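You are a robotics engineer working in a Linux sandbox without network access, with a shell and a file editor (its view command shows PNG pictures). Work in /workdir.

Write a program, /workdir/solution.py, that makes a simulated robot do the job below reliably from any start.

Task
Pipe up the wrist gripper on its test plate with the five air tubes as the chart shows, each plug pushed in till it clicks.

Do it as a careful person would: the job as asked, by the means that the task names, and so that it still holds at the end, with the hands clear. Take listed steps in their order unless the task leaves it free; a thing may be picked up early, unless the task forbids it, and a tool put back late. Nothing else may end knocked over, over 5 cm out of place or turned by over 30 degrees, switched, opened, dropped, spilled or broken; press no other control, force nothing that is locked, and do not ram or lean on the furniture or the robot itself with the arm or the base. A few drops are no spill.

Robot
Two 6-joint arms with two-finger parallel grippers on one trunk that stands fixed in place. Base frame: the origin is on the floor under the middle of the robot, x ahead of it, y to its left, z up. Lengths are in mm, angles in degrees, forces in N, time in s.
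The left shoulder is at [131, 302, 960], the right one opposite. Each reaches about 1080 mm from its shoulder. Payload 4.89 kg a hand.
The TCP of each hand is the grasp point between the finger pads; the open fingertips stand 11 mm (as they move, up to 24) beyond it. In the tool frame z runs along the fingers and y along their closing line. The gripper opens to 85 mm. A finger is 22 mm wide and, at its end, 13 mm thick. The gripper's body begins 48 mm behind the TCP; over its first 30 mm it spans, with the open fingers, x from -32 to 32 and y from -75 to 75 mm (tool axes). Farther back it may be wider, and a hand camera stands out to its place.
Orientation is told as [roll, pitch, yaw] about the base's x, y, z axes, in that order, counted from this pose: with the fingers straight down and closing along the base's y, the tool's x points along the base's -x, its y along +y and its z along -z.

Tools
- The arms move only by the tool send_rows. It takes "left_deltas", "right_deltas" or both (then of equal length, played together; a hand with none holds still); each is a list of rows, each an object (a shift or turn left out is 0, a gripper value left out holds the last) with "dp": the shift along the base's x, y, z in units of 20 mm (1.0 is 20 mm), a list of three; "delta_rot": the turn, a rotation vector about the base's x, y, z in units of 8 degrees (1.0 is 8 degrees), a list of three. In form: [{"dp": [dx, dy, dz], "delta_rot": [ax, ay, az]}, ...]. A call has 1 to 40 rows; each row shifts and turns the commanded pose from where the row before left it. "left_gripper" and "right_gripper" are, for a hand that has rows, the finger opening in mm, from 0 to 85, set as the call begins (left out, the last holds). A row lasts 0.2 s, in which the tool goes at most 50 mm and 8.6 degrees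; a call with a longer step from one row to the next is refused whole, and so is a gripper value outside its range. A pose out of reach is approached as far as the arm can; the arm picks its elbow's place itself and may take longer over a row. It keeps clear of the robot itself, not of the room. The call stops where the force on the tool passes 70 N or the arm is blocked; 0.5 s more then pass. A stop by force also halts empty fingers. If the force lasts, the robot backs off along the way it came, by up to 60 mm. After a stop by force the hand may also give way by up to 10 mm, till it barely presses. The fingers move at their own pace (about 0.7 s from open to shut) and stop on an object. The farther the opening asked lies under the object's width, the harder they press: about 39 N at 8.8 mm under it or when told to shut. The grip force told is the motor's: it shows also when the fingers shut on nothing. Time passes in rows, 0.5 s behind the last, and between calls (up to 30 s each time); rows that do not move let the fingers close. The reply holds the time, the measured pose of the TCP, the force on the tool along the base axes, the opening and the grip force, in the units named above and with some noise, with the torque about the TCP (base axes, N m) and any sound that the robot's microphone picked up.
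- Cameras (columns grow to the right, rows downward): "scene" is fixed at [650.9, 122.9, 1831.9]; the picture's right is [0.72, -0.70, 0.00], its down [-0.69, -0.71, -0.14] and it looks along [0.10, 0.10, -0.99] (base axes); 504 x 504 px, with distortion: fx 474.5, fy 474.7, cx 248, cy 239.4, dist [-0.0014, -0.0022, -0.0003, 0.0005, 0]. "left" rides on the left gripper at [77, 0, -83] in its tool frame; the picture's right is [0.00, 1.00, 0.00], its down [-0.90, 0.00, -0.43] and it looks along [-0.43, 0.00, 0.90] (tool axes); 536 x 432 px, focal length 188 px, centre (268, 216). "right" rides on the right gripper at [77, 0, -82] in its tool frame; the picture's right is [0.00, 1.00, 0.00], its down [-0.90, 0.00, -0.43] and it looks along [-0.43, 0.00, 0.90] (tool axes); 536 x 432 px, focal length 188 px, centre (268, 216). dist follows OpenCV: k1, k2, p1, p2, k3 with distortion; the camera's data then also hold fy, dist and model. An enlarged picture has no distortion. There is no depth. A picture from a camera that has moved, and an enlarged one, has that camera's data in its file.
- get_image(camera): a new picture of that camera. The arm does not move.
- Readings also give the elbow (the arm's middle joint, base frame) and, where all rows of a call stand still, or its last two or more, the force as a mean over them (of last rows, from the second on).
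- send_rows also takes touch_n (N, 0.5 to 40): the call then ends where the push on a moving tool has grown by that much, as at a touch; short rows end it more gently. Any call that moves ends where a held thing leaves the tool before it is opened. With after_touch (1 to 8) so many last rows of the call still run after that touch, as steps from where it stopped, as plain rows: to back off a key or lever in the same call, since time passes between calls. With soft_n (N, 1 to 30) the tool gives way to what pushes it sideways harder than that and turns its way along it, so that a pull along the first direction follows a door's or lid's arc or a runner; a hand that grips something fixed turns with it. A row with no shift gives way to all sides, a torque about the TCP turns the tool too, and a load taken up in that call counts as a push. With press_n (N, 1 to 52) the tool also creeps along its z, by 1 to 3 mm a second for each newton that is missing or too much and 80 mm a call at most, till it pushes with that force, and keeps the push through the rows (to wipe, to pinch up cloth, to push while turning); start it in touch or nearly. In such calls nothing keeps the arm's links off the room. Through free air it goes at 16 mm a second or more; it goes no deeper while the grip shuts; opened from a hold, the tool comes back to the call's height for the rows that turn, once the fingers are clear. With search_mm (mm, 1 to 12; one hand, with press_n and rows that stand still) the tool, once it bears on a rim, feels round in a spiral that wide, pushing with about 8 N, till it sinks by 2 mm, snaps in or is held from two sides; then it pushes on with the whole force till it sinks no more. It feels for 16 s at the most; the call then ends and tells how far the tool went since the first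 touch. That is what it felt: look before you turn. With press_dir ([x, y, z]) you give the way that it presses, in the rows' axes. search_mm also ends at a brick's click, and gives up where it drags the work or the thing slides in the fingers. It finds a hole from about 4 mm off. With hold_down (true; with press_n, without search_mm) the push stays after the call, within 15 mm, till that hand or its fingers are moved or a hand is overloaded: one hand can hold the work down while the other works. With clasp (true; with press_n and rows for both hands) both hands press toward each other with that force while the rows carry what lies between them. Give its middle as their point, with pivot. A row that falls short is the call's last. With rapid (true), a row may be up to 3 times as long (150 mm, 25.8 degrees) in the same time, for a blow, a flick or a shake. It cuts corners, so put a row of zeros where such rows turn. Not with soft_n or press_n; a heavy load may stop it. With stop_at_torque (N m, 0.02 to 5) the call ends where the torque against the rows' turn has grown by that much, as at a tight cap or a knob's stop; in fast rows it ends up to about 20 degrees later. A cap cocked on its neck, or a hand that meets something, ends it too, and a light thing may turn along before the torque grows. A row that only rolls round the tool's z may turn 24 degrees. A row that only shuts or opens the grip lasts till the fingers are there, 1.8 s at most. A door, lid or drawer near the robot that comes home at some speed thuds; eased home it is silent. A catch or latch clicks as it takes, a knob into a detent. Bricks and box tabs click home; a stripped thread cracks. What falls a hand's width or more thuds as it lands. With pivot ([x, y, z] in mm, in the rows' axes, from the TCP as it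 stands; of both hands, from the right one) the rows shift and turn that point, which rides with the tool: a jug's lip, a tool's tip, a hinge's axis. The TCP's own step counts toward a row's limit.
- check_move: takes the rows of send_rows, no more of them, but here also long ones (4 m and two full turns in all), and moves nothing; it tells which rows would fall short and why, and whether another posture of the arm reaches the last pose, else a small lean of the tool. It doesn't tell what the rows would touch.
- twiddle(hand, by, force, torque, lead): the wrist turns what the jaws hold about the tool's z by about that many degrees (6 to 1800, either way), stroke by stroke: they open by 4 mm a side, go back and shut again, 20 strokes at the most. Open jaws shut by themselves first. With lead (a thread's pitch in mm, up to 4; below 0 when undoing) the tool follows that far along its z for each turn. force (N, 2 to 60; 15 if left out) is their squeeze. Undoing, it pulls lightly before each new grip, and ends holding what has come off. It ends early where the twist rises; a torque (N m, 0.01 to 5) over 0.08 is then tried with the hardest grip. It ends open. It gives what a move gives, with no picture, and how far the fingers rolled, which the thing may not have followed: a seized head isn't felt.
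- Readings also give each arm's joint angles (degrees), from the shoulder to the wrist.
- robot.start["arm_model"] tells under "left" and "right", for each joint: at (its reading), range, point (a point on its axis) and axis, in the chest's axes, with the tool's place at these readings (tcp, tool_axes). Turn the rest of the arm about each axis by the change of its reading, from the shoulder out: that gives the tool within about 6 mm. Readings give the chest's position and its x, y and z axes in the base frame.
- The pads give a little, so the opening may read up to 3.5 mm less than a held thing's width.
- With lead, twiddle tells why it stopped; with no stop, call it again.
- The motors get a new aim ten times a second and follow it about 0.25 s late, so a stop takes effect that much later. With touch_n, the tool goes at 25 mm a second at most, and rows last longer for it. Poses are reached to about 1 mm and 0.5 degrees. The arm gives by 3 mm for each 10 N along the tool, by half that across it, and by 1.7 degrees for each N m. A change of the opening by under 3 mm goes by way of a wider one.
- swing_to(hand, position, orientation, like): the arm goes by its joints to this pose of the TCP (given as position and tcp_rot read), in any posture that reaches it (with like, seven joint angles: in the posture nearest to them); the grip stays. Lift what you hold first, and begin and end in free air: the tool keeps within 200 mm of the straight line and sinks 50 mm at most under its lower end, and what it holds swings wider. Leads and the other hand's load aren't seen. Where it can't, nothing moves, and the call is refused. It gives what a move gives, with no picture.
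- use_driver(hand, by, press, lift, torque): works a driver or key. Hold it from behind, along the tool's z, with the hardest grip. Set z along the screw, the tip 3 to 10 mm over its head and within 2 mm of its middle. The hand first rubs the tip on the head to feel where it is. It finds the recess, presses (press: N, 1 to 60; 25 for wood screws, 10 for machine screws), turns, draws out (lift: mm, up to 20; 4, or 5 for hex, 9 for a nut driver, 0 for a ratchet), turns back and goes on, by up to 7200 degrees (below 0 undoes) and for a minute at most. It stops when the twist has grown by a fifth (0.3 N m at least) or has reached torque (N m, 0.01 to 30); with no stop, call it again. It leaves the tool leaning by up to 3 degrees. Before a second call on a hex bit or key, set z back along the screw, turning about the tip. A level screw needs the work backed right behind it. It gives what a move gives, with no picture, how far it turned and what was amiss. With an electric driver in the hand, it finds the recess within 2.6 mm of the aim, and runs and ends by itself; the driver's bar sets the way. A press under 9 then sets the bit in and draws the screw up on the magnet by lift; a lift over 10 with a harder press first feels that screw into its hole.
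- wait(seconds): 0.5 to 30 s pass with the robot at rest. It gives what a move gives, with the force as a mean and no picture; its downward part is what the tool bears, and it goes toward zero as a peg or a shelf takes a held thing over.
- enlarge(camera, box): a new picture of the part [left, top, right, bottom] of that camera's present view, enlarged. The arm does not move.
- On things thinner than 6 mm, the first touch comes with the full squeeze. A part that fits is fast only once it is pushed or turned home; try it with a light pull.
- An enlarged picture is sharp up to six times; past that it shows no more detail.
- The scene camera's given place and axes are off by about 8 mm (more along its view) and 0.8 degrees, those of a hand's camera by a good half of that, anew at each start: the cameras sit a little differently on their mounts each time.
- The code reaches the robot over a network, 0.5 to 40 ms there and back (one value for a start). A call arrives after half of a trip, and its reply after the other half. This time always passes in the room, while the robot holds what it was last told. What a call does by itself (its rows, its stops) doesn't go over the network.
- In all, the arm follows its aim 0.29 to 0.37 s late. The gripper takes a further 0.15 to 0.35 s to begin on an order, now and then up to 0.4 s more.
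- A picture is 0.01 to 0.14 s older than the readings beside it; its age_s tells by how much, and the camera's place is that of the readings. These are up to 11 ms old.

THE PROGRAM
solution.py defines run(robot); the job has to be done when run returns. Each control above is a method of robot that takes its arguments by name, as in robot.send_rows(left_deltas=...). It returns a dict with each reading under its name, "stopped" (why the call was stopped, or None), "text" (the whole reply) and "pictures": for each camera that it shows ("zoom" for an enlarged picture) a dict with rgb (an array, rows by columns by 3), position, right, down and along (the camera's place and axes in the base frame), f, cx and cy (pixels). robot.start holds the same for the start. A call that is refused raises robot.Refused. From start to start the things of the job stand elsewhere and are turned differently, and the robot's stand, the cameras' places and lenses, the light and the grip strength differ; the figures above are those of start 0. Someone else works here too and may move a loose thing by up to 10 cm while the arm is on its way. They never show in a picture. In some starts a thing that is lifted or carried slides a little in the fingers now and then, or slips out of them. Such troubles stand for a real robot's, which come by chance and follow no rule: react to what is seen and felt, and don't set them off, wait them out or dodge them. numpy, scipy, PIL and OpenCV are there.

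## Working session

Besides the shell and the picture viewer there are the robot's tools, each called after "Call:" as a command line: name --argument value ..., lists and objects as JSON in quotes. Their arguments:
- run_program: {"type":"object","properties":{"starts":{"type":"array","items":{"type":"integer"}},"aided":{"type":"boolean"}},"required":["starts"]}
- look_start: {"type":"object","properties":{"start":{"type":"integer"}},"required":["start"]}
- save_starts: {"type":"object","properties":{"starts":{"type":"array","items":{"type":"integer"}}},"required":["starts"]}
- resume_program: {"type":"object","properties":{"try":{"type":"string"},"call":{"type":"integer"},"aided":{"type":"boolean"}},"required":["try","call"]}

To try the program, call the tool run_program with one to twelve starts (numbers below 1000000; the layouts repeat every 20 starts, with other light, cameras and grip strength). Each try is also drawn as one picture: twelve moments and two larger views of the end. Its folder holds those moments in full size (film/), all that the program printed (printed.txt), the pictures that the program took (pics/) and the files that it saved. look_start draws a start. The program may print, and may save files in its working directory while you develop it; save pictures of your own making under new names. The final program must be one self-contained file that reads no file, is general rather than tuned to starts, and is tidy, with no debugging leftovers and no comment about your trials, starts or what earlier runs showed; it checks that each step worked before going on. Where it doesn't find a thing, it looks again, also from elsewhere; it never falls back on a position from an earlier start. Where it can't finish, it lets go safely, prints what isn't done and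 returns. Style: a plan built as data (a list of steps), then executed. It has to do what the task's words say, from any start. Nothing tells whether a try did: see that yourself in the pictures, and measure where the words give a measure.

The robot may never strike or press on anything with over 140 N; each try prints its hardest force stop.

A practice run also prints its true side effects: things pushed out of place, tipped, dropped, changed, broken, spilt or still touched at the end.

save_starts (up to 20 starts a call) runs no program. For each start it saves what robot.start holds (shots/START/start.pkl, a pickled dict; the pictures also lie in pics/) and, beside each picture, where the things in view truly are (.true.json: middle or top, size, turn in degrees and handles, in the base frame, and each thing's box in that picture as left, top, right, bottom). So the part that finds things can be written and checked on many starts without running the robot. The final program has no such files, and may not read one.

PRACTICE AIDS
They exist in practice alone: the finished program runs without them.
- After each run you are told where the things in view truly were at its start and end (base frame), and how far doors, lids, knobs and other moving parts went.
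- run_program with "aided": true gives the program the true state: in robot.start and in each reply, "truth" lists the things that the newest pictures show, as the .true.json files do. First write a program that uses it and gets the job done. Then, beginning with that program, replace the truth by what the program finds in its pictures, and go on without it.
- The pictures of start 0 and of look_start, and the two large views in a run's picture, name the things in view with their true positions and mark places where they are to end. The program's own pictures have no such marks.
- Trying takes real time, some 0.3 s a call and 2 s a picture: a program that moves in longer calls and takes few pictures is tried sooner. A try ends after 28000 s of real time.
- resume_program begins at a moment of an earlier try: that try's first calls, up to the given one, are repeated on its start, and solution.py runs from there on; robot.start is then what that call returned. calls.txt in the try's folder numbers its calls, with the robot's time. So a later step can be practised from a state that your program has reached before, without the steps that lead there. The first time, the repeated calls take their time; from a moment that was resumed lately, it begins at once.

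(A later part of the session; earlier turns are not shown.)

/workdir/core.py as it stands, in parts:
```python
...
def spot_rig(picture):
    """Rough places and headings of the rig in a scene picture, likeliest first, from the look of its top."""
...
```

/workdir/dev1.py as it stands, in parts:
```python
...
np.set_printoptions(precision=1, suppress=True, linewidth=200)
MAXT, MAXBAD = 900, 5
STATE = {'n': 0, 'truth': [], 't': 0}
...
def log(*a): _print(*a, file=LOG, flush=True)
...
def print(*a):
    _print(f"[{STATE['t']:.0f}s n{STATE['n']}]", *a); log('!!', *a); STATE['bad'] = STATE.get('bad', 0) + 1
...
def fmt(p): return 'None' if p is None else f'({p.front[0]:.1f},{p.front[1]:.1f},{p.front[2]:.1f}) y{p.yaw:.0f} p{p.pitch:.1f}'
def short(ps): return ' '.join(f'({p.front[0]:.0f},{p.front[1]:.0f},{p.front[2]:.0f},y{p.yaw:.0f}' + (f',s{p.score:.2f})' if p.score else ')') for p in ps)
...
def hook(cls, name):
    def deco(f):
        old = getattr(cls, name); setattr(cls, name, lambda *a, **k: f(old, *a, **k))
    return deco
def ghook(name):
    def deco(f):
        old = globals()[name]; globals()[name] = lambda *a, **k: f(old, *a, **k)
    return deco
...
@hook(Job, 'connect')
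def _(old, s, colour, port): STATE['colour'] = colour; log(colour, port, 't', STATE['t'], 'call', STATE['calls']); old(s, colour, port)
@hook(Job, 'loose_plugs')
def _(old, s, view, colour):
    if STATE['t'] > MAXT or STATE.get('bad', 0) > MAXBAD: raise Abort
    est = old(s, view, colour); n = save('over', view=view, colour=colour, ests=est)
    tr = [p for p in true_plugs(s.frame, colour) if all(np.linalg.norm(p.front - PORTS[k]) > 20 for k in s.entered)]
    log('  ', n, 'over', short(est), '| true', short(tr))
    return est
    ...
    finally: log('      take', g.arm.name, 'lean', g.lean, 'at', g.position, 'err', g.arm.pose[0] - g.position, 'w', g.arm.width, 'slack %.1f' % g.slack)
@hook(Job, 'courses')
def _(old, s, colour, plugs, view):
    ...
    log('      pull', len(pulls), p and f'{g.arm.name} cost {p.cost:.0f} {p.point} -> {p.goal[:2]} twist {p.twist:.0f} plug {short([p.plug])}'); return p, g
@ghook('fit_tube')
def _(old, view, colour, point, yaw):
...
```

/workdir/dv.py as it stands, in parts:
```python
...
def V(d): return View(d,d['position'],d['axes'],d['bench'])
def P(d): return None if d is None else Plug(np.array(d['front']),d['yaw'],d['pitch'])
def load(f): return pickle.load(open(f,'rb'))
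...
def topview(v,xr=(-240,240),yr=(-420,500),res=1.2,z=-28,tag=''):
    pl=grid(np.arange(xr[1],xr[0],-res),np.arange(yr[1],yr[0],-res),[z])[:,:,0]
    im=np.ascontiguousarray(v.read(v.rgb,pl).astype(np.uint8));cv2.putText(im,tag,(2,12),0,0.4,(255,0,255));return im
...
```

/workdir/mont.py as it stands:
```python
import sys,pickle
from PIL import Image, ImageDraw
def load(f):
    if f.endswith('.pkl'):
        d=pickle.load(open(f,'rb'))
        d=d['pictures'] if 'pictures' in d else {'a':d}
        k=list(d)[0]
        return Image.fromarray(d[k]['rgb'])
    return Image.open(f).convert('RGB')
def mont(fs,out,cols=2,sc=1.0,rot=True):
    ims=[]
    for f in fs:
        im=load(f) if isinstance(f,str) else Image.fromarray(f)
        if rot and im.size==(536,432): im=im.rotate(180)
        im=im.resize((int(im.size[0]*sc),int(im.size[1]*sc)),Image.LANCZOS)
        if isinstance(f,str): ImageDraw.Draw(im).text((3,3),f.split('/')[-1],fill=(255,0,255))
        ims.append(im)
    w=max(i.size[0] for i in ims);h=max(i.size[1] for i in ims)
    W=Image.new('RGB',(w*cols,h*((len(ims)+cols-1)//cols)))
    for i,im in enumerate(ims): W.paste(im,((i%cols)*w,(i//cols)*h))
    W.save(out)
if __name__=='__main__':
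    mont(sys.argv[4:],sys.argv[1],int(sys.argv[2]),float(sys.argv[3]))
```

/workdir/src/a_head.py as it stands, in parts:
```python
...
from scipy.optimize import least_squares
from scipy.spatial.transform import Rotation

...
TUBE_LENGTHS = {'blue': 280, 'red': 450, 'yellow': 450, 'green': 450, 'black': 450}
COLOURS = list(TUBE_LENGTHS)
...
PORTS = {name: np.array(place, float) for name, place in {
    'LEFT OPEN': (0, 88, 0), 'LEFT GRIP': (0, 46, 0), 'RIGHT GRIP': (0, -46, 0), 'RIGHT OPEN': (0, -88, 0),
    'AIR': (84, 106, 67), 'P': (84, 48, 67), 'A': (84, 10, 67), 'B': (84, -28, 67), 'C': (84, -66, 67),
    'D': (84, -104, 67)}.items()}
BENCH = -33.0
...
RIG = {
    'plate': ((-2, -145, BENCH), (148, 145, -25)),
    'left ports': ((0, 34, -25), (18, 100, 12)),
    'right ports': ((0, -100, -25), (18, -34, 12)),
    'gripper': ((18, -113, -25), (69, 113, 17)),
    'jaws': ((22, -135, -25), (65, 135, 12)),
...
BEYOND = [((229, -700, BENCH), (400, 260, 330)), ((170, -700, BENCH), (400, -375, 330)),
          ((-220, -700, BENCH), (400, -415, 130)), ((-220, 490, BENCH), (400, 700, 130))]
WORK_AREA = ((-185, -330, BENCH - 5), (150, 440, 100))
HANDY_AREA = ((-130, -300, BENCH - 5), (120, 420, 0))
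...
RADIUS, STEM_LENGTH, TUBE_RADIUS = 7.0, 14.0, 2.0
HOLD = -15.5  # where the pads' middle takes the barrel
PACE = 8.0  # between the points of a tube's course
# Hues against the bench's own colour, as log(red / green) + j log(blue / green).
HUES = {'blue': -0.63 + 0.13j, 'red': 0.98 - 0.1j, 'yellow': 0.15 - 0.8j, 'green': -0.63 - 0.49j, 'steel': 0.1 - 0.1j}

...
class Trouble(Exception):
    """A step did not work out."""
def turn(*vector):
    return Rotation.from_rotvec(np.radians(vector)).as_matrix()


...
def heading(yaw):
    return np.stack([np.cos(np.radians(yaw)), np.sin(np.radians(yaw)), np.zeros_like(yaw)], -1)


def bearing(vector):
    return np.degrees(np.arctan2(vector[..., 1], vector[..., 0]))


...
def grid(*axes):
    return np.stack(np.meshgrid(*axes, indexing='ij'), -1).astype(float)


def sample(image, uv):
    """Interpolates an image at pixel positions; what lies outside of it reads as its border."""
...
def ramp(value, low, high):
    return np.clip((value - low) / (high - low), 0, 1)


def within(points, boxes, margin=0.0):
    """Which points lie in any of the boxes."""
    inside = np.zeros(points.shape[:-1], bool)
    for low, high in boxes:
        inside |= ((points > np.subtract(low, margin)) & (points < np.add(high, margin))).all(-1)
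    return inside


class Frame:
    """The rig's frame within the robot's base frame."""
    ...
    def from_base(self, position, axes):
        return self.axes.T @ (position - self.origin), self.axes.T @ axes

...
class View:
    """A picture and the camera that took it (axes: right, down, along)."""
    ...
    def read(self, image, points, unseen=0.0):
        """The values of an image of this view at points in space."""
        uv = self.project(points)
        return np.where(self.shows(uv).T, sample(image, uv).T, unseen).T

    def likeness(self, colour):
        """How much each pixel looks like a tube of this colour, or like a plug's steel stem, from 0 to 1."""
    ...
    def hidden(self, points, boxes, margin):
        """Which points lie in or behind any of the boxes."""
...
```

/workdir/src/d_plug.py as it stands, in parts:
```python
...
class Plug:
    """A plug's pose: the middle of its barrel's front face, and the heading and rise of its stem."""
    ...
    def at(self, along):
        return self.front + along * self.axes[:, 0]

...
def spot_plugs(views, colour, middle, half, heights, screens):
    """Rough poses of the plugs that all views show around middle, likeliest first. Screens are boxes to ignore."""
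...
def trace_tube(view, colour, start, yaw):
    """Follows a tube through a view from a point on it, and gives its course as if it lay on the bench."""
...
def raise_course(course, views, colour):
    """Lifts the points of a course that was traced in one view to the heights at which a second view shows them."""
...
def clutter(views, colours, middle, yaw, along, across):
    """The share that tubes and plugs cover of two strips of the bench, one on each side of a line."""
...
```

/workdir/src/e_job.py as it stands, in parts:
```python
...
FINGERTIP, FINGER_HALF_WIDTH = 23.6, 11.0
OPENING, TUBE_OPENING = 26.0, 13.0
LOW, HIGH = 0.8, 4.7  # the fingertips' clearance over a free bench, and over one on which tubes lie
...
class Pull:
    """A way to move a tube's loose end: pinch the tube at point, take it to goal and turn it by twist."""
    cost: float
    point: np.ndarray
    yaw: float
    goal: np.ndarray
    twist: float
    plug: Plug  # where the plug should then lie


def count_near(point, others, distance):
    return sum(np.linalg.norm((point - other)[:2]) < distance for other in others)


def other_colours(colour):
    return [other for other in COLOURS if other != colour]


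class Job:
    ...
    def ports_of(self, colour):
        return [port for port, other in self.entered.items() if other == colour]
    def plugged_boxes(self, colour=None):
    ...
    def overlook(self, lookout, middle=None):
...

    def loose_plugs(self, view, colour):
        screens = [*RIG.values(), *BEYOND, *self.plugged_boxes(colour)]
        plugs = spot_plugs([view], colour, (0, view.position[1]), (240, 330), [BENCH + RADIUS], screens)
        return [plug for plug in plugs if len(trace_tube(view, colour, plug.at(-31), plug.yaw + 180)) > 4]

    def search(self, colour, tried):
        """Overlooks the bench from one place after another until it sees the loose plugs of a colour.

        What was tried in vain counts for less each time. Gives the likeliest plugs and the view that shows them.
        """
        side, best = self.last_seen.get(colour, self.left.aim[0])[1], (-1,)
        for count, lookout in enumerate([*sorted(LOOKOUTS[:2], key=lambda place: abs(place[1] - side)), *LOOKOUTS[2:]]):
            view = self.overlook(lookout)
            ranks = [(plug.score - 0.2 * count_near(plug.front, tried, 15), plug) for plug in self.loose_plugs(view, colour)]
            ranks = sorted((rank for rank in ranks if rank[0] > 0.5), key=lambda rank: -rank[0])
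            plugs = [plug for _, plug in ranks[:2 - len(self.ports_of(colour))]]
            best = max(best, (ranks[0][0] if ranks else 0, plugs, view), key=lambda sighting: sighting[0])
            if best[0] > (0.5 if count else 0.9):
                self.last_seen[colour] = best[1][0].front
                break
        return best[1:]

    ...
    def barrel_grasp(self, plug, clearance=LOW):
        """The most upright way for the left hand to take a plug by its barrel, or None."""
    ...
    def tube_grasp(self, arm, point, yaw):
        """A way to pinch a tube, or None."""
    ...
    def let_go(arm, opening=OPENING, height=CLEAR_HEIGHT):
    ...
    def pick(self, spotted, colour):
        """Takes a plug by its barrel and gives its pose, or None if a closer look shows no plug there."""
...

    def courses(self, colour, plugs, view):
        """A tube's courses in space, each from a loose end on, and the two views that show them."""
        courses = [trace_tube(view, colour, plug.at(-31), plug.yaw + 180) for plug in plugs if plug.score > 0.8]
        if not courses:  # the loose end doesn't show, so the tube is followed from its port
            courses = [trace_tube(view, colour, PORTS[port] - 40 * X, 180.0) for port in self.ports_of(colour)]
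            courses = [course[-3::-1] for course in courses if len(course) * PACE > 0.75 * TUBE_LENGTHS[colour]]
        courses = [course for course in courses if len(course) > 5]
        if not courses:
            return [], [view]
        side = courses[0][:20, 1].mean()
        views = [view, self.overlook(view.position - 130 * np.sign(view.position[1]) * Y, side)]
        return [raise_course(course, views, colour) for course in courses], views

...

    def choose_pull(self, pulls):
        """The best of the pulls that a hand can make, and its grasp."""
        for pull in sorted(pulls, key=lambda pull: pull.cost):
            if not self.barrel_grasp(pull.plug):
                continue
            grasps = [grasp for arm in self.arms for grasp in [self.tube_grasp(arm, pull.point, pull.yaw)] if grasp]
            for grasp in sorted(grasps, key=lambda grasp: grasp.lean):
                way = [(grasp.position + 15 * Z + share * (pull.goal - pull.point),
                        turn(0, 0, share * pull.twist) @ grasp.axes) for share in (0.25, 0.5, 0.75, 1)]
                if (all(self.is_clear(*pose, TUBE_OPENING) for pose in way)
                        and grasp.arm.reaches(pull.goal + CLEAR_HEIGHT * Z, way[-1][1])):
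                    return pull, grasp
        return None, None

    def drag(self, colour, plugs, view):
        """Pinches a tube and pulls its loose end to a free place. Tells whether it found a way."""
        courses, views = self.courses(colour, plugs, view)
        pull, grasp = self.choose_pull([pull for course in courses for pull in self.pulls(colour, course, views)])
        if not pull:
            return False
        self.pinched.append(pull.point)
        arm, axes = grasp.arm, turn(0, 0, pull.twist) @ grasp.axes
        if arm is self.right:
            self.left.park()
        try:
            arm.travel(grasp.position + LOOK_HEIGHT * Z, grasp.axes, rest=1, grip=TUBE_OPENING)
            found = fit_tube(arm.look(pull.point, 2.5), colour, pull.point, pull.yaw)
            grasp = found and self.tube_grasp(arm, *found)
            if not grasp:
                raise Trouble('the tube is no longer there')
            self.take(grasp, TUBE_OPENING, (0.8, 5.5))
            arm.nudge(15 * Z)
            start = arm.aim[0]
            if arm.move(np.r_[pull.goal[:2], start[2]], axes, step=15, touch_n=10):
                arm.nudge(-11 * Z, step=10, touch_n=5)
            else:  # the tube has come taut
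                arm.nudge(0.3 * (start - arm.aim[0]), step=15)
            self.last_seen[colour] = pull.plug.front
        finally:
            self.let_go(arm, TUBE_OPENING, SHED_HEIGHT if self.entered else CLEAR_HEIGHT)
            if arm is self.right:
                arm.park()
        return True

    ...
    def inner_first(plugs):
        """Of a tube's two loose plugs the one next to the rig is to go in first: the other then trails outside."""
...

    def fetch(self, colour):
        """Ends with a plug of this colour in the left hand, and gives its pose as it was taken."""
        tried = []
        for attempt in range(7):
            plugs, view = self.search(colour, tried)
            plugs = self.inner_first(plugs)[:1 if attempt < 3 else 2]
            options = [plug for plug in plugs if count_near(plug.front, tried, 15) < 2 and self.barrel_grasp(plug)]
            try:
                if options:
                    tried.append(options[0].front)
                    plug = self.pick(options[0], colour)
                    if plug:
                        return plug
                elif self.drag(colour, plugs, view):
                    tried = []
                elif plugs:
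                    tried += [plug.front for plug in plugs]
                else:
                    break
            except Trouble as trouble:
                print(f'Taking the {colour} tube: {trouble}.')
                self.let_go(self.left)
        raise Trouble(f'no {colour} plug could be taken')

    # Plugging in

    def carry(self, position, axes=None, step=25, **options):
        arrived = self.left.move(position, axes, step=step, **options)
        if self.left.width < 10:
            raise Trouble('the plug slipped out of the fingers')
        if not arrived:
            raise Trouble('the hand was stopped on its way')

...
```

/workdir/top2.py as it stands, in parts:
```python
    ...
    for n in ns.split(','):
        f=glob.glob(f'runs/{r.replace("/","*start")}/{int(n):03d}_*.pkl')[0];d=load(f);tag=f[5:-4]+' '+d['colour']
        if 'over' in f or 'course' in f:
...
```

View /workdir/v/a.png

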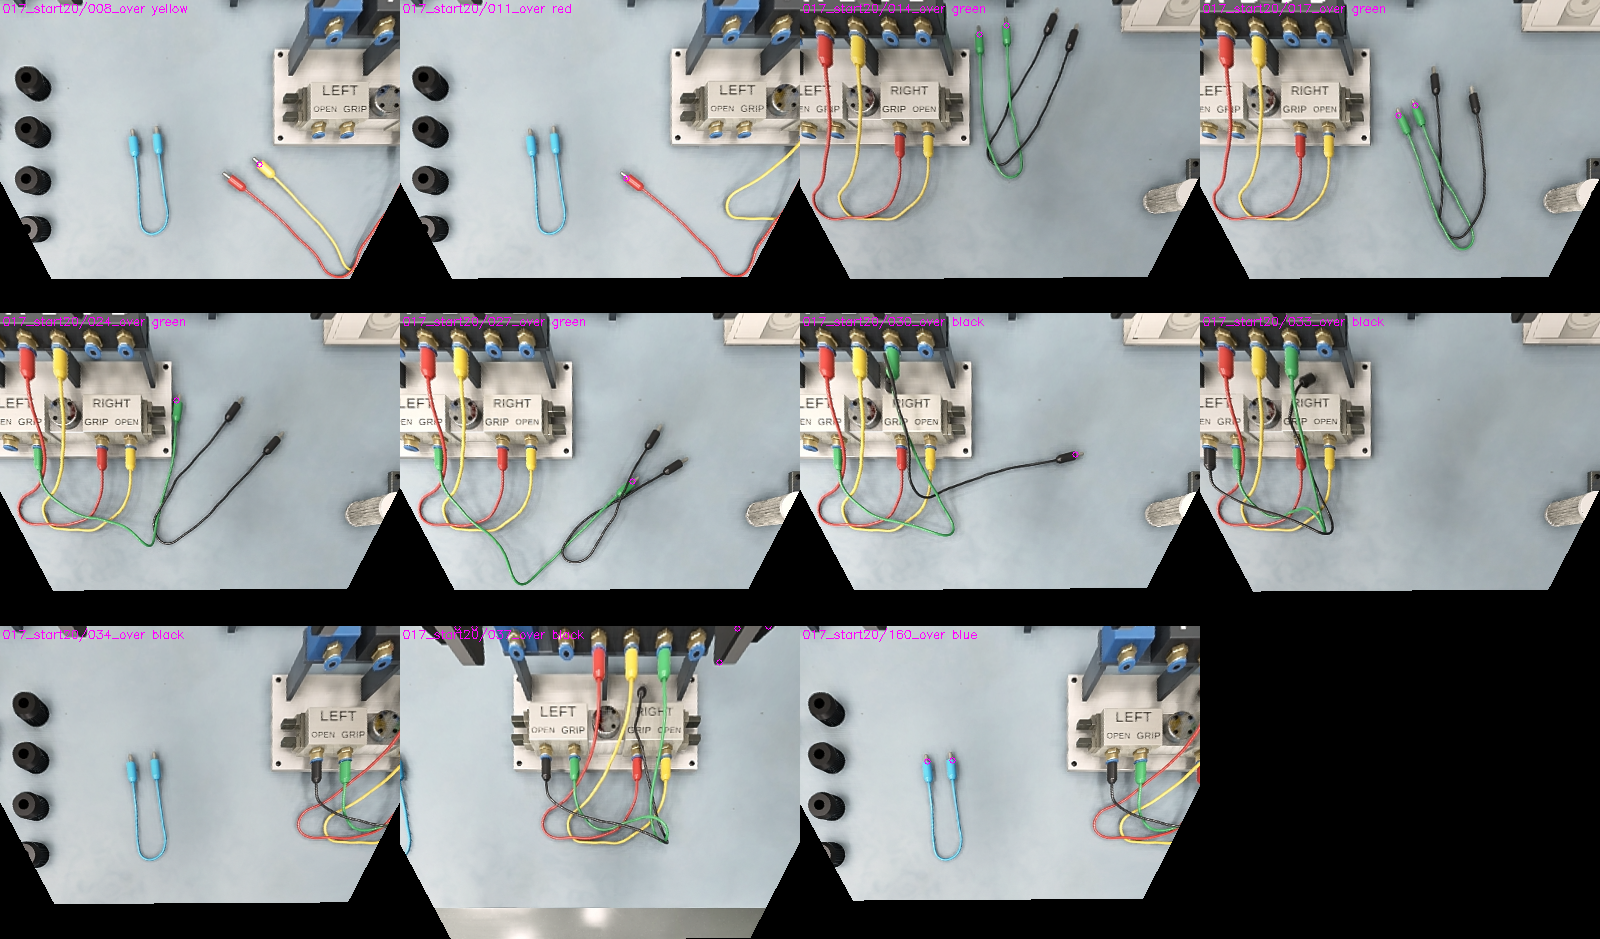

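```bash
cd /workdir && cat > lay2.py <<'EOF'
from dv import *
ims=[]
for s in range(20):
    st=load(f'shots/{s}/start.pkl');p=st['pictures']['scene']
    o,yaw=spot_rig(p)[0]
    v=View(p,p['position'],np.array([p[k] for k in ('right','down','along')]).T)
    fr=Frame();fr.origin=o;fr.axes=turn(0,0,yaw);v.position,v.axes=fr.from_base(v.position,v.axes)
    ims.append(topview(v,xr=(-260,240),yr=(-480,450),res=2.3,tag=str(s)))
mont(ims,'v/a.png',4,1,rot=False)
EOF
python3 lay2.py
```

```text
(no output)
```

View /workdir/v/a.png

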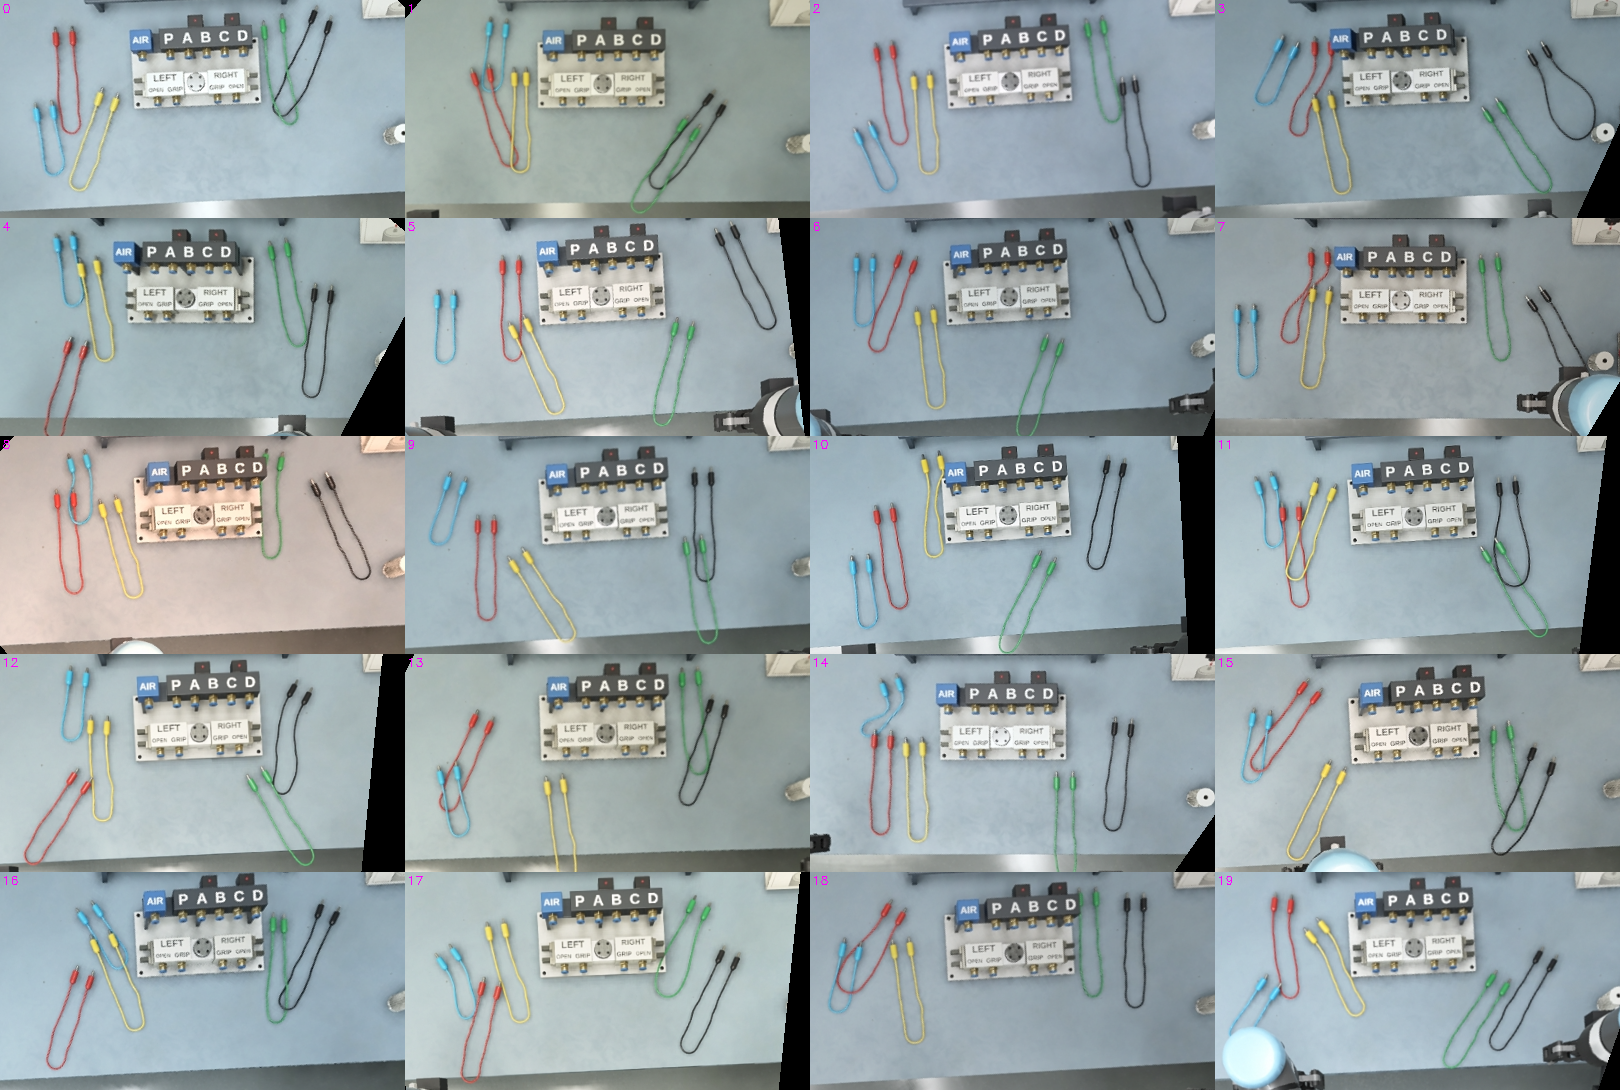

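```bash
cd /workdir && cat > ed.py <<'EOF'
class F:
    def __init__(s,path): s.path=path; s.s=open(path).read()
    def rep(s,old,new):
        assert s.s.count(old)==1,(s.s.count(old),old); s.s=s.s.replace(old,new); s.save()
    def between(s,a,b,new):
        i=s.s.index(a);j=s.s.index(b,i);s.s=s.s[:i]+new+s.s[j:]; s.save()
    def add(s,t): s.s=s.s.rstrip('\n')+'\n\n\n'+t.strip('\n')+'\n\n\n'; s.save()
    def save(s): open(s.path,'w').write(s.s)
A,B,C,D,E,DEV=[F(p) for p in ('src/a_head.py','src/b_arm.py','src/c_rig.py','src/d_plug.py','src/e_job.py','dev1.py')]
EOF
python3 - <<'EOF'
from ed import *
D.add('''
def room_map(view, colours):
    """Gives a function that tells how far points on the bench lie from the nearest tube of these colours."""
    corner, pitch = np.array([-214, -480]), 2
    plane = grid(np.arange(corner[0], 230, pitch), np.arange(corner[1], 560, pitch), [BENCH + 3])[:, :, 0]
    like = np.max([view.read(view.likeness(colour), plane) for colour in colours], 0)
    free = (like < 0.5) | view.hidden(plane, RIG.values(), 5)
    distances = pitch * cv2.distanceTransform(np.uint8(free), cv2.DIST_L2, 3)
    return lambda points: sample(distances, ((points[..., :2] - corner) / pitch)[..., ::-1])


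def drawn(course, index, shifts, twists):
    """Where a tube will lie after each of some pulls at one point of it.

    Close to the fingers, and ahead of them, it moves and turns with them; far behind them it trails.
    """
    arms, steps = (course - course[index]) @ (1, 1j, 0), shifts[:, None] @ (1, 1j, 0)
    carried = arms * np.exp(1j * np.radians(twists))[:, None]
    trailing = np.abs(arms) * np.exp(1j * np.angle(arms - steps))
    stiffness = np.maximum(ramp(PACE * np.abs(np.arange(len(course)) - index), 260, 40), 0.2)
    stiffness = np.maximum(stiffness, ramp(np.abs(np.angle(arms / steps, deg=True)), 70, 40))
    moves = steps + trailing + stiffness * (carried - trailing) - arms
    return course + np.stack([moves.real, moves.imag, 0 * moves.real], -1)
''')
E.rep("OPENING, TUBE_OPENING = 26.0, 13.0","OPENING, TUBE_OPENING = 21.0, 12.0")
E.rep("    cost: float\n","    cost: float\n    colour: str\n")
E.rep("    plug: Plug  # where the plug should then lie\n","    plug: Plug  # where its plug should then lie\n")
E.between("    def loose_plugs","    def search",'''    def loose_plugs(self, view, colour):
        fingers = [(view.position + (70, low, -110), view.position + (110, low + 45, -20)) for low in (-80, 35)]
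        screens = [*RIG.values(), *BEYOND, *self.plugged_boxes(colour), *fingers]
        plugs = spot_plugs([view], colour, (0, view.position[1]), (240, 330), [BENCH + RADIUS], screens)
        return [plug for plug in plugs if len(trace_tube(view, colour, plug.at(-31), plug.yaw + 180)) > 4]

''')
E.between("    def courses","    def choose_pull",'''    def free_course(self, colour, plugs, view):
        """The course of a tube from the tip of a loose plug on, as far as it is free to move, or None."""
        ports, length = self.ports_of(colour), TUBE_LENGTHS[colour]
        if plugs and plugs[0].score > 0.8:
            course = trace_tube(view, colour, plugs[0].at(-31), plugs[0].yaw + 180)
        elif ports:  # the loose end doesn't show, so the tube is followed from its port
            course = trace_tube(view, colour, PORTS[ports[0]] - 40 * X, 180.0)[-3::-1]
            course = course[:len(course) * (len(course) * PACE > 0.75 * length)]
        else:
            return None
        if len(course) < 6:
            return None
        plug = course[0] + np.arange(PLUG_POINTS, 0, -1)[:, None] * (course[0] - course[2]) / 2
        return np.r_[plug, course[:int(length / 2 / PACE) + 1] if ports else course]

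    def crossing_tubes(self, colour, course, view):
        """The free courses of the loose tubes that touch this one, by colour. Lifting it might take them along."""
        def exposed(colour, course):
            return course[:PLUG_POINTS + 17] if self.ports_of(colour) else course

        courses = {}
        for other in other_colours(colour):
            if len(self.ports_of(other)) < 2:
                plugs = [plug for plug in self.loose_plugs(view, other) if plug.score > 0.8][:2]
                theirs = self.free_course(other, self.inner_first(plugs), view) if plugs else None
                if theirs is not None and cdist(exposed(colour, course), exposed(other, theirs)).min() < 10:
                    courses[other] = theirs
        return courses

    def pulls(self, colour, course, views, waiting):
        """Draws ways to take a tube to a free place, and rates them. One that is waiting is to stay well aside."""
        def nearness(points, margin):
            return ramp(room(points), margin, 0).mean(-1)

        yaws, room = bearing(np.gradient(course, axis=0)), room_map(views[0], other_colours(colour))
        anchors, obstacles = [PORTS[port] - 30 * X for port in self.ports_of(colour)], [RIG['plate'], *self.plugged_boxes()]
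        ends = [2] if anchors else [2, -2]
        for index in range(PLUG_POINTS + 1, len(course) - (1 if anchors else PLUG_POINTS + 1)):
            point = course[index]
            if not any(self.tube_grasp(arm, point, yaws[index]) for arm in self.arms):
                continue
            ways, distances, twists = self.random.uniform((-180, 30, -50), (180, 220, 50), (500, 3)).T
            shifts = distances[:, None] * heading(ways)
            after = drawn(course, index, shifts, twists)
            flat = after * (1, 1, 0) + (BENCH + 3) * Z
            tracks = np.linspace(course[[index, *ends]], after[:, [index, *ends]], 12, axis=-2).reshape(len(after), -1, 3)
            costs = (1500 * clutter(views, COLOURS, point, yaws[index], (-14, 15), (6, 21))
                     + 150 * count_near(point, self.pinched, 20) + 0.1 * distances + 0.4 * np.abs(twists)
                     + 0.8 * np.maximum(((course - point) @ heading(ways).T).max(0) - 50, 0)  # a pushed tube buckles
                     + 3 * distances * nearness(tracks, 16) + 12 * within(tracks, obstacles, 10).sum(-1)
                     + 600 * nearness(after, 30) + 250 * nearness(after[:, :PLUG_POINTS + 3], 45)
                     + 15 * within(flat, obstacles, 8).sum(-1) + 120 * within(flat[:, 3], obstacles, 40)
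                     + 15 * within(flat, BEYOND, 10).sum(-1) + 4 * np.maximum(-260 - after[..., 0].min(-1), 0)
                     + 0.3 * np.abs(after[:, 1, 0] + 10) + 300 * waiting * ramp(np.abs(after[..., 1]), 260, 160).mean(-1))
            if not anchors:
                costs += 8 * np.maximum(40 - np.linalg.norm(after[:, 3:4] - after[:, -9:], axis=-1).min(-1), 0)
            for anchor in anchors:
                leash = max(0.9 * (TUBE_LENGTHS[colour] - PACE * (index - PLUG_POINTS)), np.linalg.norm(point - anchor))
                costs[np.linalg.norm(point + shifts - anchor, axis=-1) > leash] = np.inf
            costs[~(within(point + shifts, [WORK_AREA]) & within(flat[:, 1], [HANDY_AREA]))] = np.inf
            for best in np.argsort(costs)[:min(12, np.isfinite(costs).sum())]:
                plug = Plug(flat[best, 1] + 4 * Z, bearing(after[best, 0] - after[best, PLUG_POINTS]))
                yield Pull(costs[best], colour, point, yaws[index], point + shifts[best], twists[best], plug)

''')
E.rep("    def choose_pull(self, pulls):","    def choose_pull(self, pulls, wanted):")
E.rep("            if not self.barrel_grasp(pull.plug):\n","            if pull.colour == wanted and not self.barrel_grasp(pull.plug):\n")
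E.between("    def drag","        if not pull:",'''    def drag(self, wanted, courses, view):
        """Pinches one of these tubes and pulls it to a free place. Tells whether it found a way."""
        middle = np.concatenate(list(courses.values()))[:, 1].mean()
        views = [view, self.overlook(view.position - 130 * np.sign(view.position[1]) * Y, middle)]
        pull, grasp = self.choose_pull([pull for colour, course in courses.items() for pull in self.pulls(
            colour, raise_course(course, views, colour), views, colour != wanted)], wanted)
''')
E.rep("2.5), colour, pull.point, pull.yaw)","2.5), pull.colour, pull.point, pull.yaw)")
E.rep("self.last_seen[colour] = pull.plug.front","self.last_seen[pull.colour] = pull.plug.front")
E.between("    def fetch","    # Plugging in",'''    def fetch(self, colour):
        """Ends with a plug of this colour in the left hand, and gives its pose as it was taken."""
        tried = []
        for attempt in range(8):
            plugs, view = self.search(colour, tried)
            plugs = self.inner_first(plugs)
            options = [plug for plug, other in zip(plugs, plugs[::-1]) if self.barrel_grasp(plug)
                       and count_near(plug.front, tried, 15) < 2 and (plug is plugs[0] or attempt > 3)
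                       and (plug is other or np.linalg.norm(plug.at(HOLD) - other.at(HOLD)) > 28)]
            course = self.free_course(colour, options or plugs, view)
            crossing = self.crossing_tubes(colour, course, view) if course is not None and attempt < 3 else {}
            try:
                if course is not None and (crossing or not options) and self.drag(colour, {colour: course, **crossing}, view):
                    tried = []
                elif options:
                    tried.append(options[0].front)
                    plug = self.pick(options[0], colour)
                    if plug:
                        return plug
                elif plugs:
                    tried += [plug.front for plug in plugs]
                else:
                    break
            except Trouble as trouble:
                print(f'Taking the {colour} tube: {trouble}.')
                tried += tried[-1:]
                self.let_go(self.left)
        raise Trouble(f'no {colour} plug could be taken')

''')
A.rep("PACE = 8.0  # between the points of a tube's course\n","PACE = 8.0  # between the points of a tube's course\nPLUG_POINTS = 5  # so many of them a plug takes up\n")
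A.rep("from scipy.spatial.transform","from scipy.spatial.distance import cdist\nfrom scipy.spatial.transform")
DEV.between("@hook(Job, 'courses')","@ghook('fit_tube')",'''@ghook('raise_course')
def _(old, course, views, colour):
    r = old(course, views, colour); n = save('course', views=views, colour=colour, courses=[r])
    log('  ', n, 'course', colour, len(r), round(r[:, 2].max())); return r
@hook(Job, 'choose_pull')
def _(old, s, *a):
    p, g = old(s, *a)
    log('      pull', len(a[0]), p and f'{p.colour} {g.arm.name} cost {p.cost:.0f} {p.point} -> {p.goal[:2]} twist {p.twist:.0f} plug {short([p.plug])}'); return p, g
@hook(Job, 'crossing_tubes')
def _(old, s, *a):
    STATE['quiet'] = True; r = old(s, *a); STATE['quiet'] = False
    if r: log('      crossing', list(r))
    return r
''')
DEV.rep("    if STATE['t'] > MAXT","    if STATE.get('quiet'): return old(s, view, colour)\n    if STATE['t'] > MAXT")
DEV.rep("def _(old, s, colour, port): STATE['colour'] = colour; log(colour, port, 't', STATE['t'], 'call', STATE['calls']); old(s, colour, port)",
"""def _(old, s, colour, port):
    STATE['colour'] = colour; log(colour, port, 't', STATE['t'], 'call', STATE['calls'])
    try: old(s, colour, port)
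    except Trouble as e:
        if 'could be taken' in str(e) and GIVEUP: print(colour, port, e); raise Abort
        raise""")
DEV.rep("MAXT, MAXBAD = 900, 5","MAXT, MAXBAD, GIVEUP = 1000, 5, True")
EOF
sh mk.sh dev1.py; rm -f log.txt
cat > w6.py <<'EOF'
from w5 import *
import time
ims=[]
for a in sys.argv[1:]:
    r,n=a.split(':');f=glob.glob(f'runs/{r.replace("/","*start")}/{int(n):03d}_*.pkl')[0];d=load(f);job.entered=d['entered'];colour=d['colour'];t=time.time()
    views=[V(v) for v in d.get('views',[d.get('view')]*2)];view=views[0]
    plugs=job.inner_first(job.loose_plugs(view,colour)[:2-len(job.ports_of(colour))]);course=job.free_course(colour,plugs,view)
    cs={colour:course,**job.crossing_tubes(colour,course,view)}
    cs={k:raise_course(c,views,k) if 'views' in d else c for k,c in cs.items()}
    p,g=job.choose_pull([p for k,c in cs.items() for p in job.pulls(k,c,views,k!=colour)],colour)
    print(a,list(cs),p and (p.colour,g.arm.name,round(p.cost),p.point,p.goal[:2],round(p.twist),fmt(p.plug)),round(time.time()-t,1))
    y=view.position[1];im=topview(view,yr=(y-320,y+320),xr=(-270,230),res=1.6,tag=a);px=lambda p:(int((y+320-p[1])/1.6),int((230-p[0])/1.6))
    if p:
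        c=cs[p.colour];i=np.linalg.norm(c-p.point,axis=1).argmin()
        for q in drawn(c,i,(p.goal-p.point)[None],np.array([p.twist]))[0]: cv2.circle(im,px(q),1,(255,0,255))
        cv2.arrowedLine(im,px(p.point),px(p.goal),(255,255,255),1)
    ims.append(im)
mont(ims,'v/a.png',4,1,rot=False)
EOF
python3 w6.py 017/20:15 017/20:25 017/20:27 017/23:2 017/23:9 017/23:11 014/20:79 014/20:19 014/23:9 017/20:8 017/20:17 014/20:9
```

```text
017/20:15 ['green', 'black'] ('black', 'right', 69, array([  31.4, -252.7,  -29. ]), array([-140.7, -278.5]), -13, '(36.0,-292.2,-26.0) y-16 p0.0') 11.3
017/20:25 ['green', 'black'] ('black', 'left', 36, array([ -73.4, -220.9,  -31. ]), array([-157.3, -325.4]), -2, '(2.9,-297.8,-26.0) y-19 p0.0') 7.1
017/20:27 ['green', 'black'] ('green', 'left', 52, array([-171.1, -104.5,  -31. ]), array([-149.3,  -82.5]), 35, '(-17.4,-204.6,-26.0) y-69 p0.0') 7.2
017/23:2 ['yellow'] ('yellow', 'left', 47, array([-125.4,  146.9,  -31. ]), array([-183.2,  179. ]), -30, '(-30.6,153.0,-26.0) y2 p0.0') 6.5
017/23:9 ['red'] ('red', 'left', 37, array([ -9.2, 270. , -29. ]), array([-179.4,  300. ]), 42, '(0.3,249.6,-26.0) y-4 p0.0') 6.0
017/23:11 ['red'] ('red', 'left', 42, array([-64.3, 278.1, -31. ]), array([-110.5,  208.5]), -21, '(-45.4,214.3,-26.0) y-2 p0.0') 6.8
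014/20:79 ['blue'] ('blue', 'left', 52, array([-20.4, 139.7, -17. ]), array([-57.3, 179.4]), 32, '(61.9,213.7,-26.0) y-8 p0.0') 2.8
014/20:19 ['green', 'black'] ('black', 'left', 131, array([ -63.2, -146.8,  -31. ]), array([-116.9, -286.9]), 47, '(-71.3,-297.6,-26.0) y-8 p0.0') 5.4
014/23:9 ['black'] ('black', 'right', 24, array([  10.2, -323.5,  -31. ]), array([ -87.6, -320.8]), 19, '(1.4,-273.2,-26.0) y23 p0.0') 4.6
017/20:8 ['yellow'] ('yellow', 'left', 22, array([-63.4, 130.9, -31. ]), array([-11.7, 178.2]), 9, '(13.4,219.1,-26.0) y59 p0.0') 5.3
017/20:17 ['green', 'black'] ('green', 'left', 50, array([ -55.7, -232. ,  -31. ]), array([-171.2, -163.8]), 11, '(-69.9,-131.0,-26.0) y5 p0.0') 8.4
014/20:9 ['black', 'green'] ('black', 'right', 34, array([  33.4, -253.5,  -31. ]), array([-167.5, -283.5]), -14, '(3.8,-293.9,-26.0) y-14 p0.0') 10.5
```

View /workdir/v/a.png

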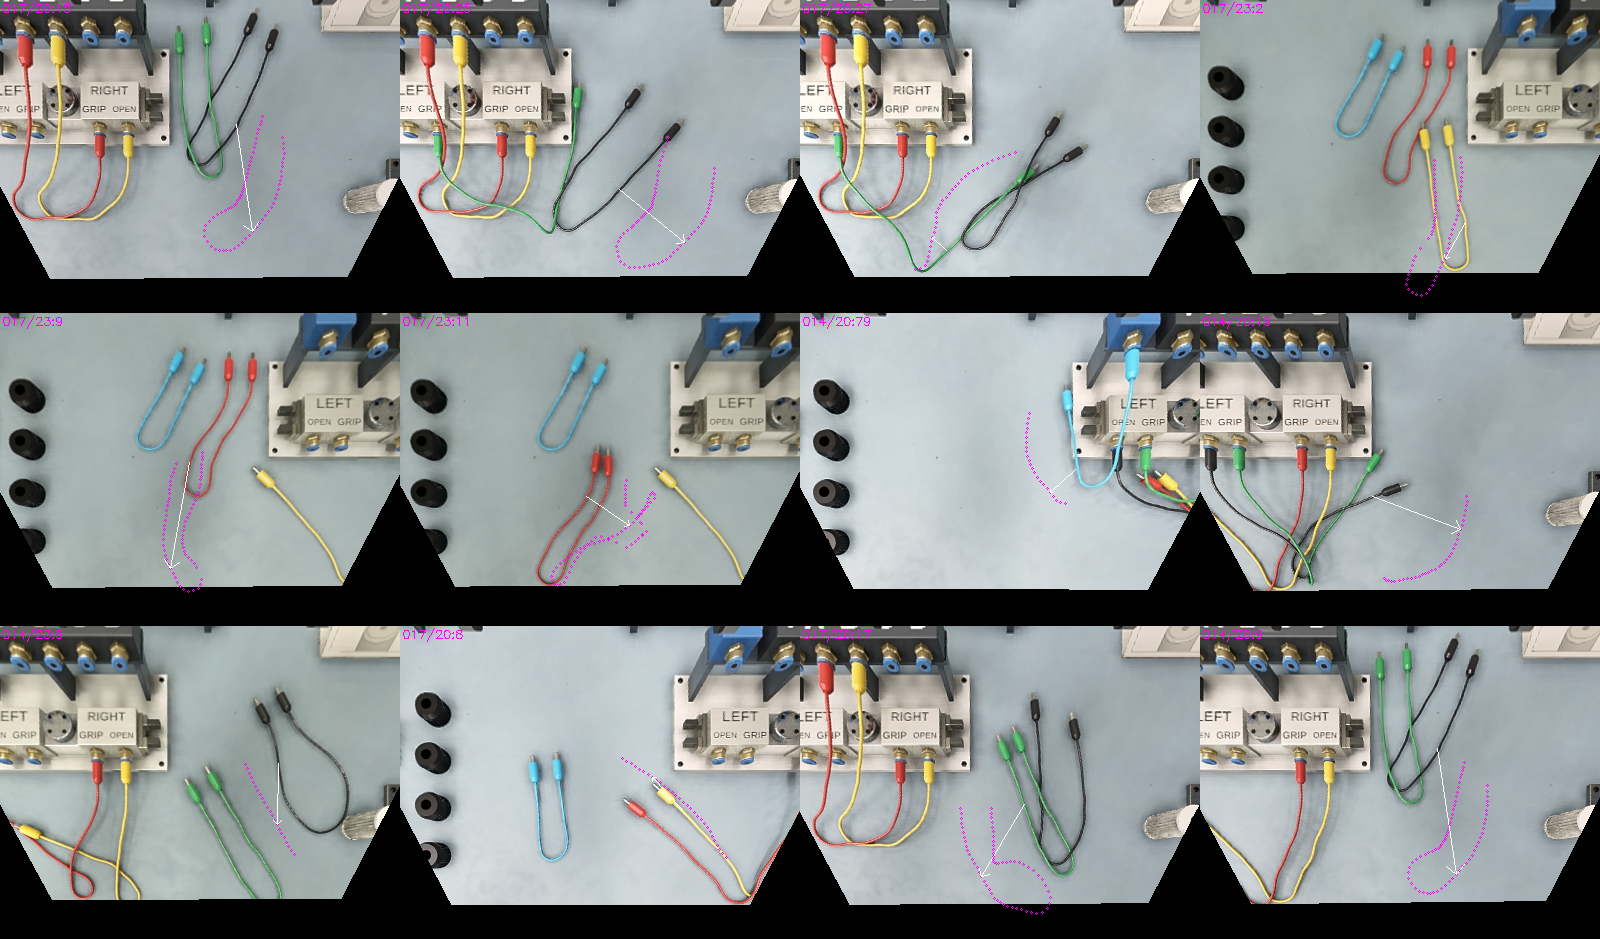

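```bash
cd /workdir && cat > rod.py <<'EOF'
from w5 import *
import re
def drawn2(nodes, frictions, index, shifts, twists, steps=8, iters=4):
    count, links = len(shifts), np.diff(nodes); M=len(links)
    lengths, rest = np.abs(links), np.unwrap(np.angle(links))
    reach = (np.arange(len(nodes))[:, None] > np.arange(M)) * 1.0
    reach = (reach - reach[index][:, None]) * lengths          # B,N,M
    bend = np.diff(np.eye(M), axis=0); bend = bend.T @ bend / lengths.mean()
    angles, pinch = np.tile(rest, (count, 1)), nodes[index]
    rows=np.arange(count)
    slide = np.abs(shifts)[:, None] / steps * np.ones(len(nodes))
    for step in range(steps + 2):
        held = step < steps
        J = np.concatenate([reach * 1j * np.exp(1j * angles)[:, None], np.broadcast_to([1, 1j], (count, len(nodes), 2))], -1)
        K = np.zeros((count, M + 2, M + 2)); K[:, :M, :M] = bend
        g = np.zeros((count, M + 2)); g[:, :M] = -(angles - rest) @ bend
        if held:
            for k, v in ((index, np.radians(twists) / steps), (M, shifts.real / steps), (M + 1, shifts.imag / steps)):
                K[rows, k, k] += 1e3; g[rows, k] += 1e3 * v
        for _ in range(iters):
            W = frictions / (slide + 0.1)
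            H = K + ((J.conj().transpose(0, 2, 1) * W[:, None]) @ J).real
            x = np.linalg.solve(H, g[..., None])
            slide = np.abs(J @ x)[..., 0]
        angles = angles + x[:, :M, 0]; pinch = pinch + x[:, M, 0] + 1j * x[:, M + 1, 0]
        slide = slide + 2
    return pinch[:, None] + (reach @ np.exp(1j * angles)[..., None])[..., 0]
def cases():
    out=[]
    for lg in sorted(glob.glob('runs/01[4-9]_*/log.txt')+glob.glob('runs/0[2-9]*/log.txt')):
        L=open(lg).read().split('\n');r=lg[:-8]
        for i,l in enumerate(L):
            m=re.match(r' +pull \d+ (\w+ )?(left|right) cost \S+ \[(.*?)\] -> \[(.*?)\] twist (\S+)',l)
            if not m or 'tube' not in L[i+1] or 'take' not in L[i+2] or ' over' not in L[i+3]+L[i+4]: continue
            if 'STOP' in L[i+3] and 'row 1 ' not in L[i+3] and 'row 2 ' not in L[i+3]: continue
            n=int(L[i+1].split()[0]);t=load(glob.glob(f'{r}/{n:03d}_*')[0]);colour=t['colour']
            d=[x for x in (load(glob.glob(f'{r}/{k:03d}_*')[0]) for k in (n-1,n-2,n-3)) if 'courses' in x and x['colour']==colour][0];a=load(glob.glob(f'{r}/{n+1:03d}_*')[0])
            job.entered=d['entered'];views=[V(v) for v in d['views']]
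            loose=lambda x:[P(p) for p in x['truth'][colour] if all(np.linalg.norm(p['front']-PORTS[k])>20 for k in x['entered'])]
            plugs=job.loose_plugs(views[0],colour)[:1];c=job.free_course(colour,plugs,views[0])
            if c is None or not loose(a): continue
            c=raise_course(c,views,colour);point=np.array(m[3].split(),float);goal=np.array(m[4].split(),float)
            if np.linalg.norm(c-point,axis=1).min()>10: continue
            out.append(dict(tag=f'{r[5:]}:{n} {colour}',course=c,point=point,goal=goal,twist=float(m[5]),after=[p.at(-8) for p in loose(a)],anchors=[PORTS[k]-30*X for k in job.ports_of(colour)],aview=a['view'],colour=colour))
    return out
def model(c,f,F):
    pts=c['course'][::2]
    if c['anchors']:
        k=int(np.linalg.norm(c['anchors'][0]-pts[-1])/20)+2;pts=np.r_[pts,np.linspace(pts[-1],c['anchors'][0],k)[1:]]
    nodes=pts@(1,1j,0);fr=np.full(len(nodes),f);fr[:3]=F
    if c['anchors']: fr[len(c['course'][::2]):]=0;fr[-2:]=1
    else: fr[-2:]=1.5*F
    i=np.linalg.norm(pts-c['point'],axis=1).argmin();sh=(c['goal']-c['point'][:2])@(1,1j)
    return drawn2(nodes,fr,np.array([i]),np.array([sh]),np.array([c['twist']]))[0]
def err(c,q):
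    ends=[q[1]] if c['anchors'] else [q[1],q[-1]];A=[a@(1,1j,0) for a in c['after']]
    return np.mean([min(abs(e-a) for e in ends) for a in A])
if __name__=='__main__':
    cs=cases();pickle.dump(cs,open('cases.pkl','wb'));print(len(cs))
    for f in (1e-6,3e-6,1e-5,3e-5): print(f,[round(np.mean([min(err(c,model(c,f,F)),60) for c in cs])) for F in (3e-6,1e-5,3e-5,1e-4,3e-4)])
    for c in cs:
        i=np.linalg.norm(c['course']-c['point'],axis=1).argmin();q=drawn(c['course'],i,np.r_[c['goal']-c['point'][:2],0][None],np.array([c['twist']]))[0]@(1,1j,0)
        print(c['tag'],round(err(c,q[1:][::1] if 0 else q[::2])),[round(err(c,model(c,3e-6,F))) for F in (3e-6,1e-5,3e-5,1e-4)])
EOF
python3 rod.py
```

```text
Traceback (most recent call last):
  File "/workdir/rod.py", line 59, in <module>
    cs=cases();pickle.dump(cs,open('cases.pkl','wb'));print(len(cs))
  File "/workdir/rod.py", line 37, in cases
    d=[x for x in (load(glob.glob(f'{r}/{k:03d}_*')[0]) for k in (n-1,n-2,n-3)) if 'courses' in x and x['colour']==colour][0];a=load(glob.glob(f'{r}/{n+1:03d}_*')[0])
                  ^^^^^^^^^^^^^^^^^^^^^^^^^^^^^^^^^^^^^^^^^^^^^^^^^^^^^^^^^^^^^
  File "/workdir/rod.py", line 37, in <genexpr>
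    d=[x for x in (load(glob.glob(f'{r}/{k:03d}_*')[0]) for k in (n-1,n-2,n-3)) if 'courses' in x and x['colour']==colour][0];a=load(glob.glob(f'{r}/{n+1:03d}_*')[0])
                        ~~~~~~~~~~~~~~~~~~~~~~~~~~~^^^
IndexError: list index out of range
```

```bash
cd /workdir && sed -i 's/for k in (n-1,n-2,n-3))/for k in (n-1,n-2,n-3) if k>0)/' rod.py && python3 rod.py
```

```text
20
1e-06 [50, 48, 44, 43, 45]
3e-06 [49, 48, 43, 42, 45]
1e-05 [46, 45, 40, 40, 42]
3e-05 [42, 42, 41, 42, 43]
014_start20:10 black 45 [38, 38, 36, 28]
014_start20:20 green 182 [273, 272, 311, 328]
014_start20:25 green 198 [242, 256, 255, 245]
014_start20:28 green 209 [307, 261, 220, 205]
014_start20:31 green 30 [80, 63, 22, 39]
014_start20:44 red 69 [166, 153, 111, 77]
014_start20:47 red 38 [113, 105, 76, 50]
014_start20:150 blue 33 [24, 20, 13, 14]
014_start20:157 blue 19 [66, 54, 25, 26]
014_start20:162 red 42 [143, 105, 123, 112]
014_start20:178 yellow 69 [173, 166, 143, 91]
014_start23:10 black 40 [40, 40, 40, 41]
014_start23:118 yellow 68 [67, 64, 63, 63]
014_start23:129 yellow 84 [168, 159, 121, 88]
014_start23:163 black 54 [83, 67, 50, 47]
017_start20:16 green 14 [23, 15, 13, 12]
017_start20:26 green 82 [76, 84, 103, 112]
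017_start23:3 yellow 49 [50, 48, 44, 27]
017_start23:10 red 11 [11, 11, 9, 10]
017_start23:23 red 11 [10, 9, 10, 17]
```

```bash
cd /workdir && cat > rod2.py <<'EOF'
from rod import *
cs=[c for c in load('cases.pkl') if c['tag'].startswith('017') or c['tag'].split()[0] in ('014_start20:10','014_start23:10','014_start20:150')] if len(sys.argv)<4 else [c for c in load('cases.pkl') if c['tag']>sys.argv[3]]
ims=[]
for c in cs:
    v=V(c['aview']);y=np.sign(c['point'][1])*230;im=topview(v,yr=(y-240,y+240),xr=(-290,230),res=1.3,tag=c['tag']);px=lambda p:(int((y+240-p[1])/1.3),int((230-p[0])/1.3))
    for q in c['course']: cv2.circle(im,px(q),0,(255,255,255))
    for q in model(c,float(sys.argv[1]),float(sys.argv[2])): cv2.circle(im,px((q.real,q.imag)),1,(255,0,255))
    cv2.arrowedLine(im,px(c['point']),px(c['goal']),(255,255,255),1);ims.append(im)
mont(ims,'v/a.png',4,1,rot=False)
EOF
python3 rod2.py 1e-5 6e-5
```

```text
(no output)
```

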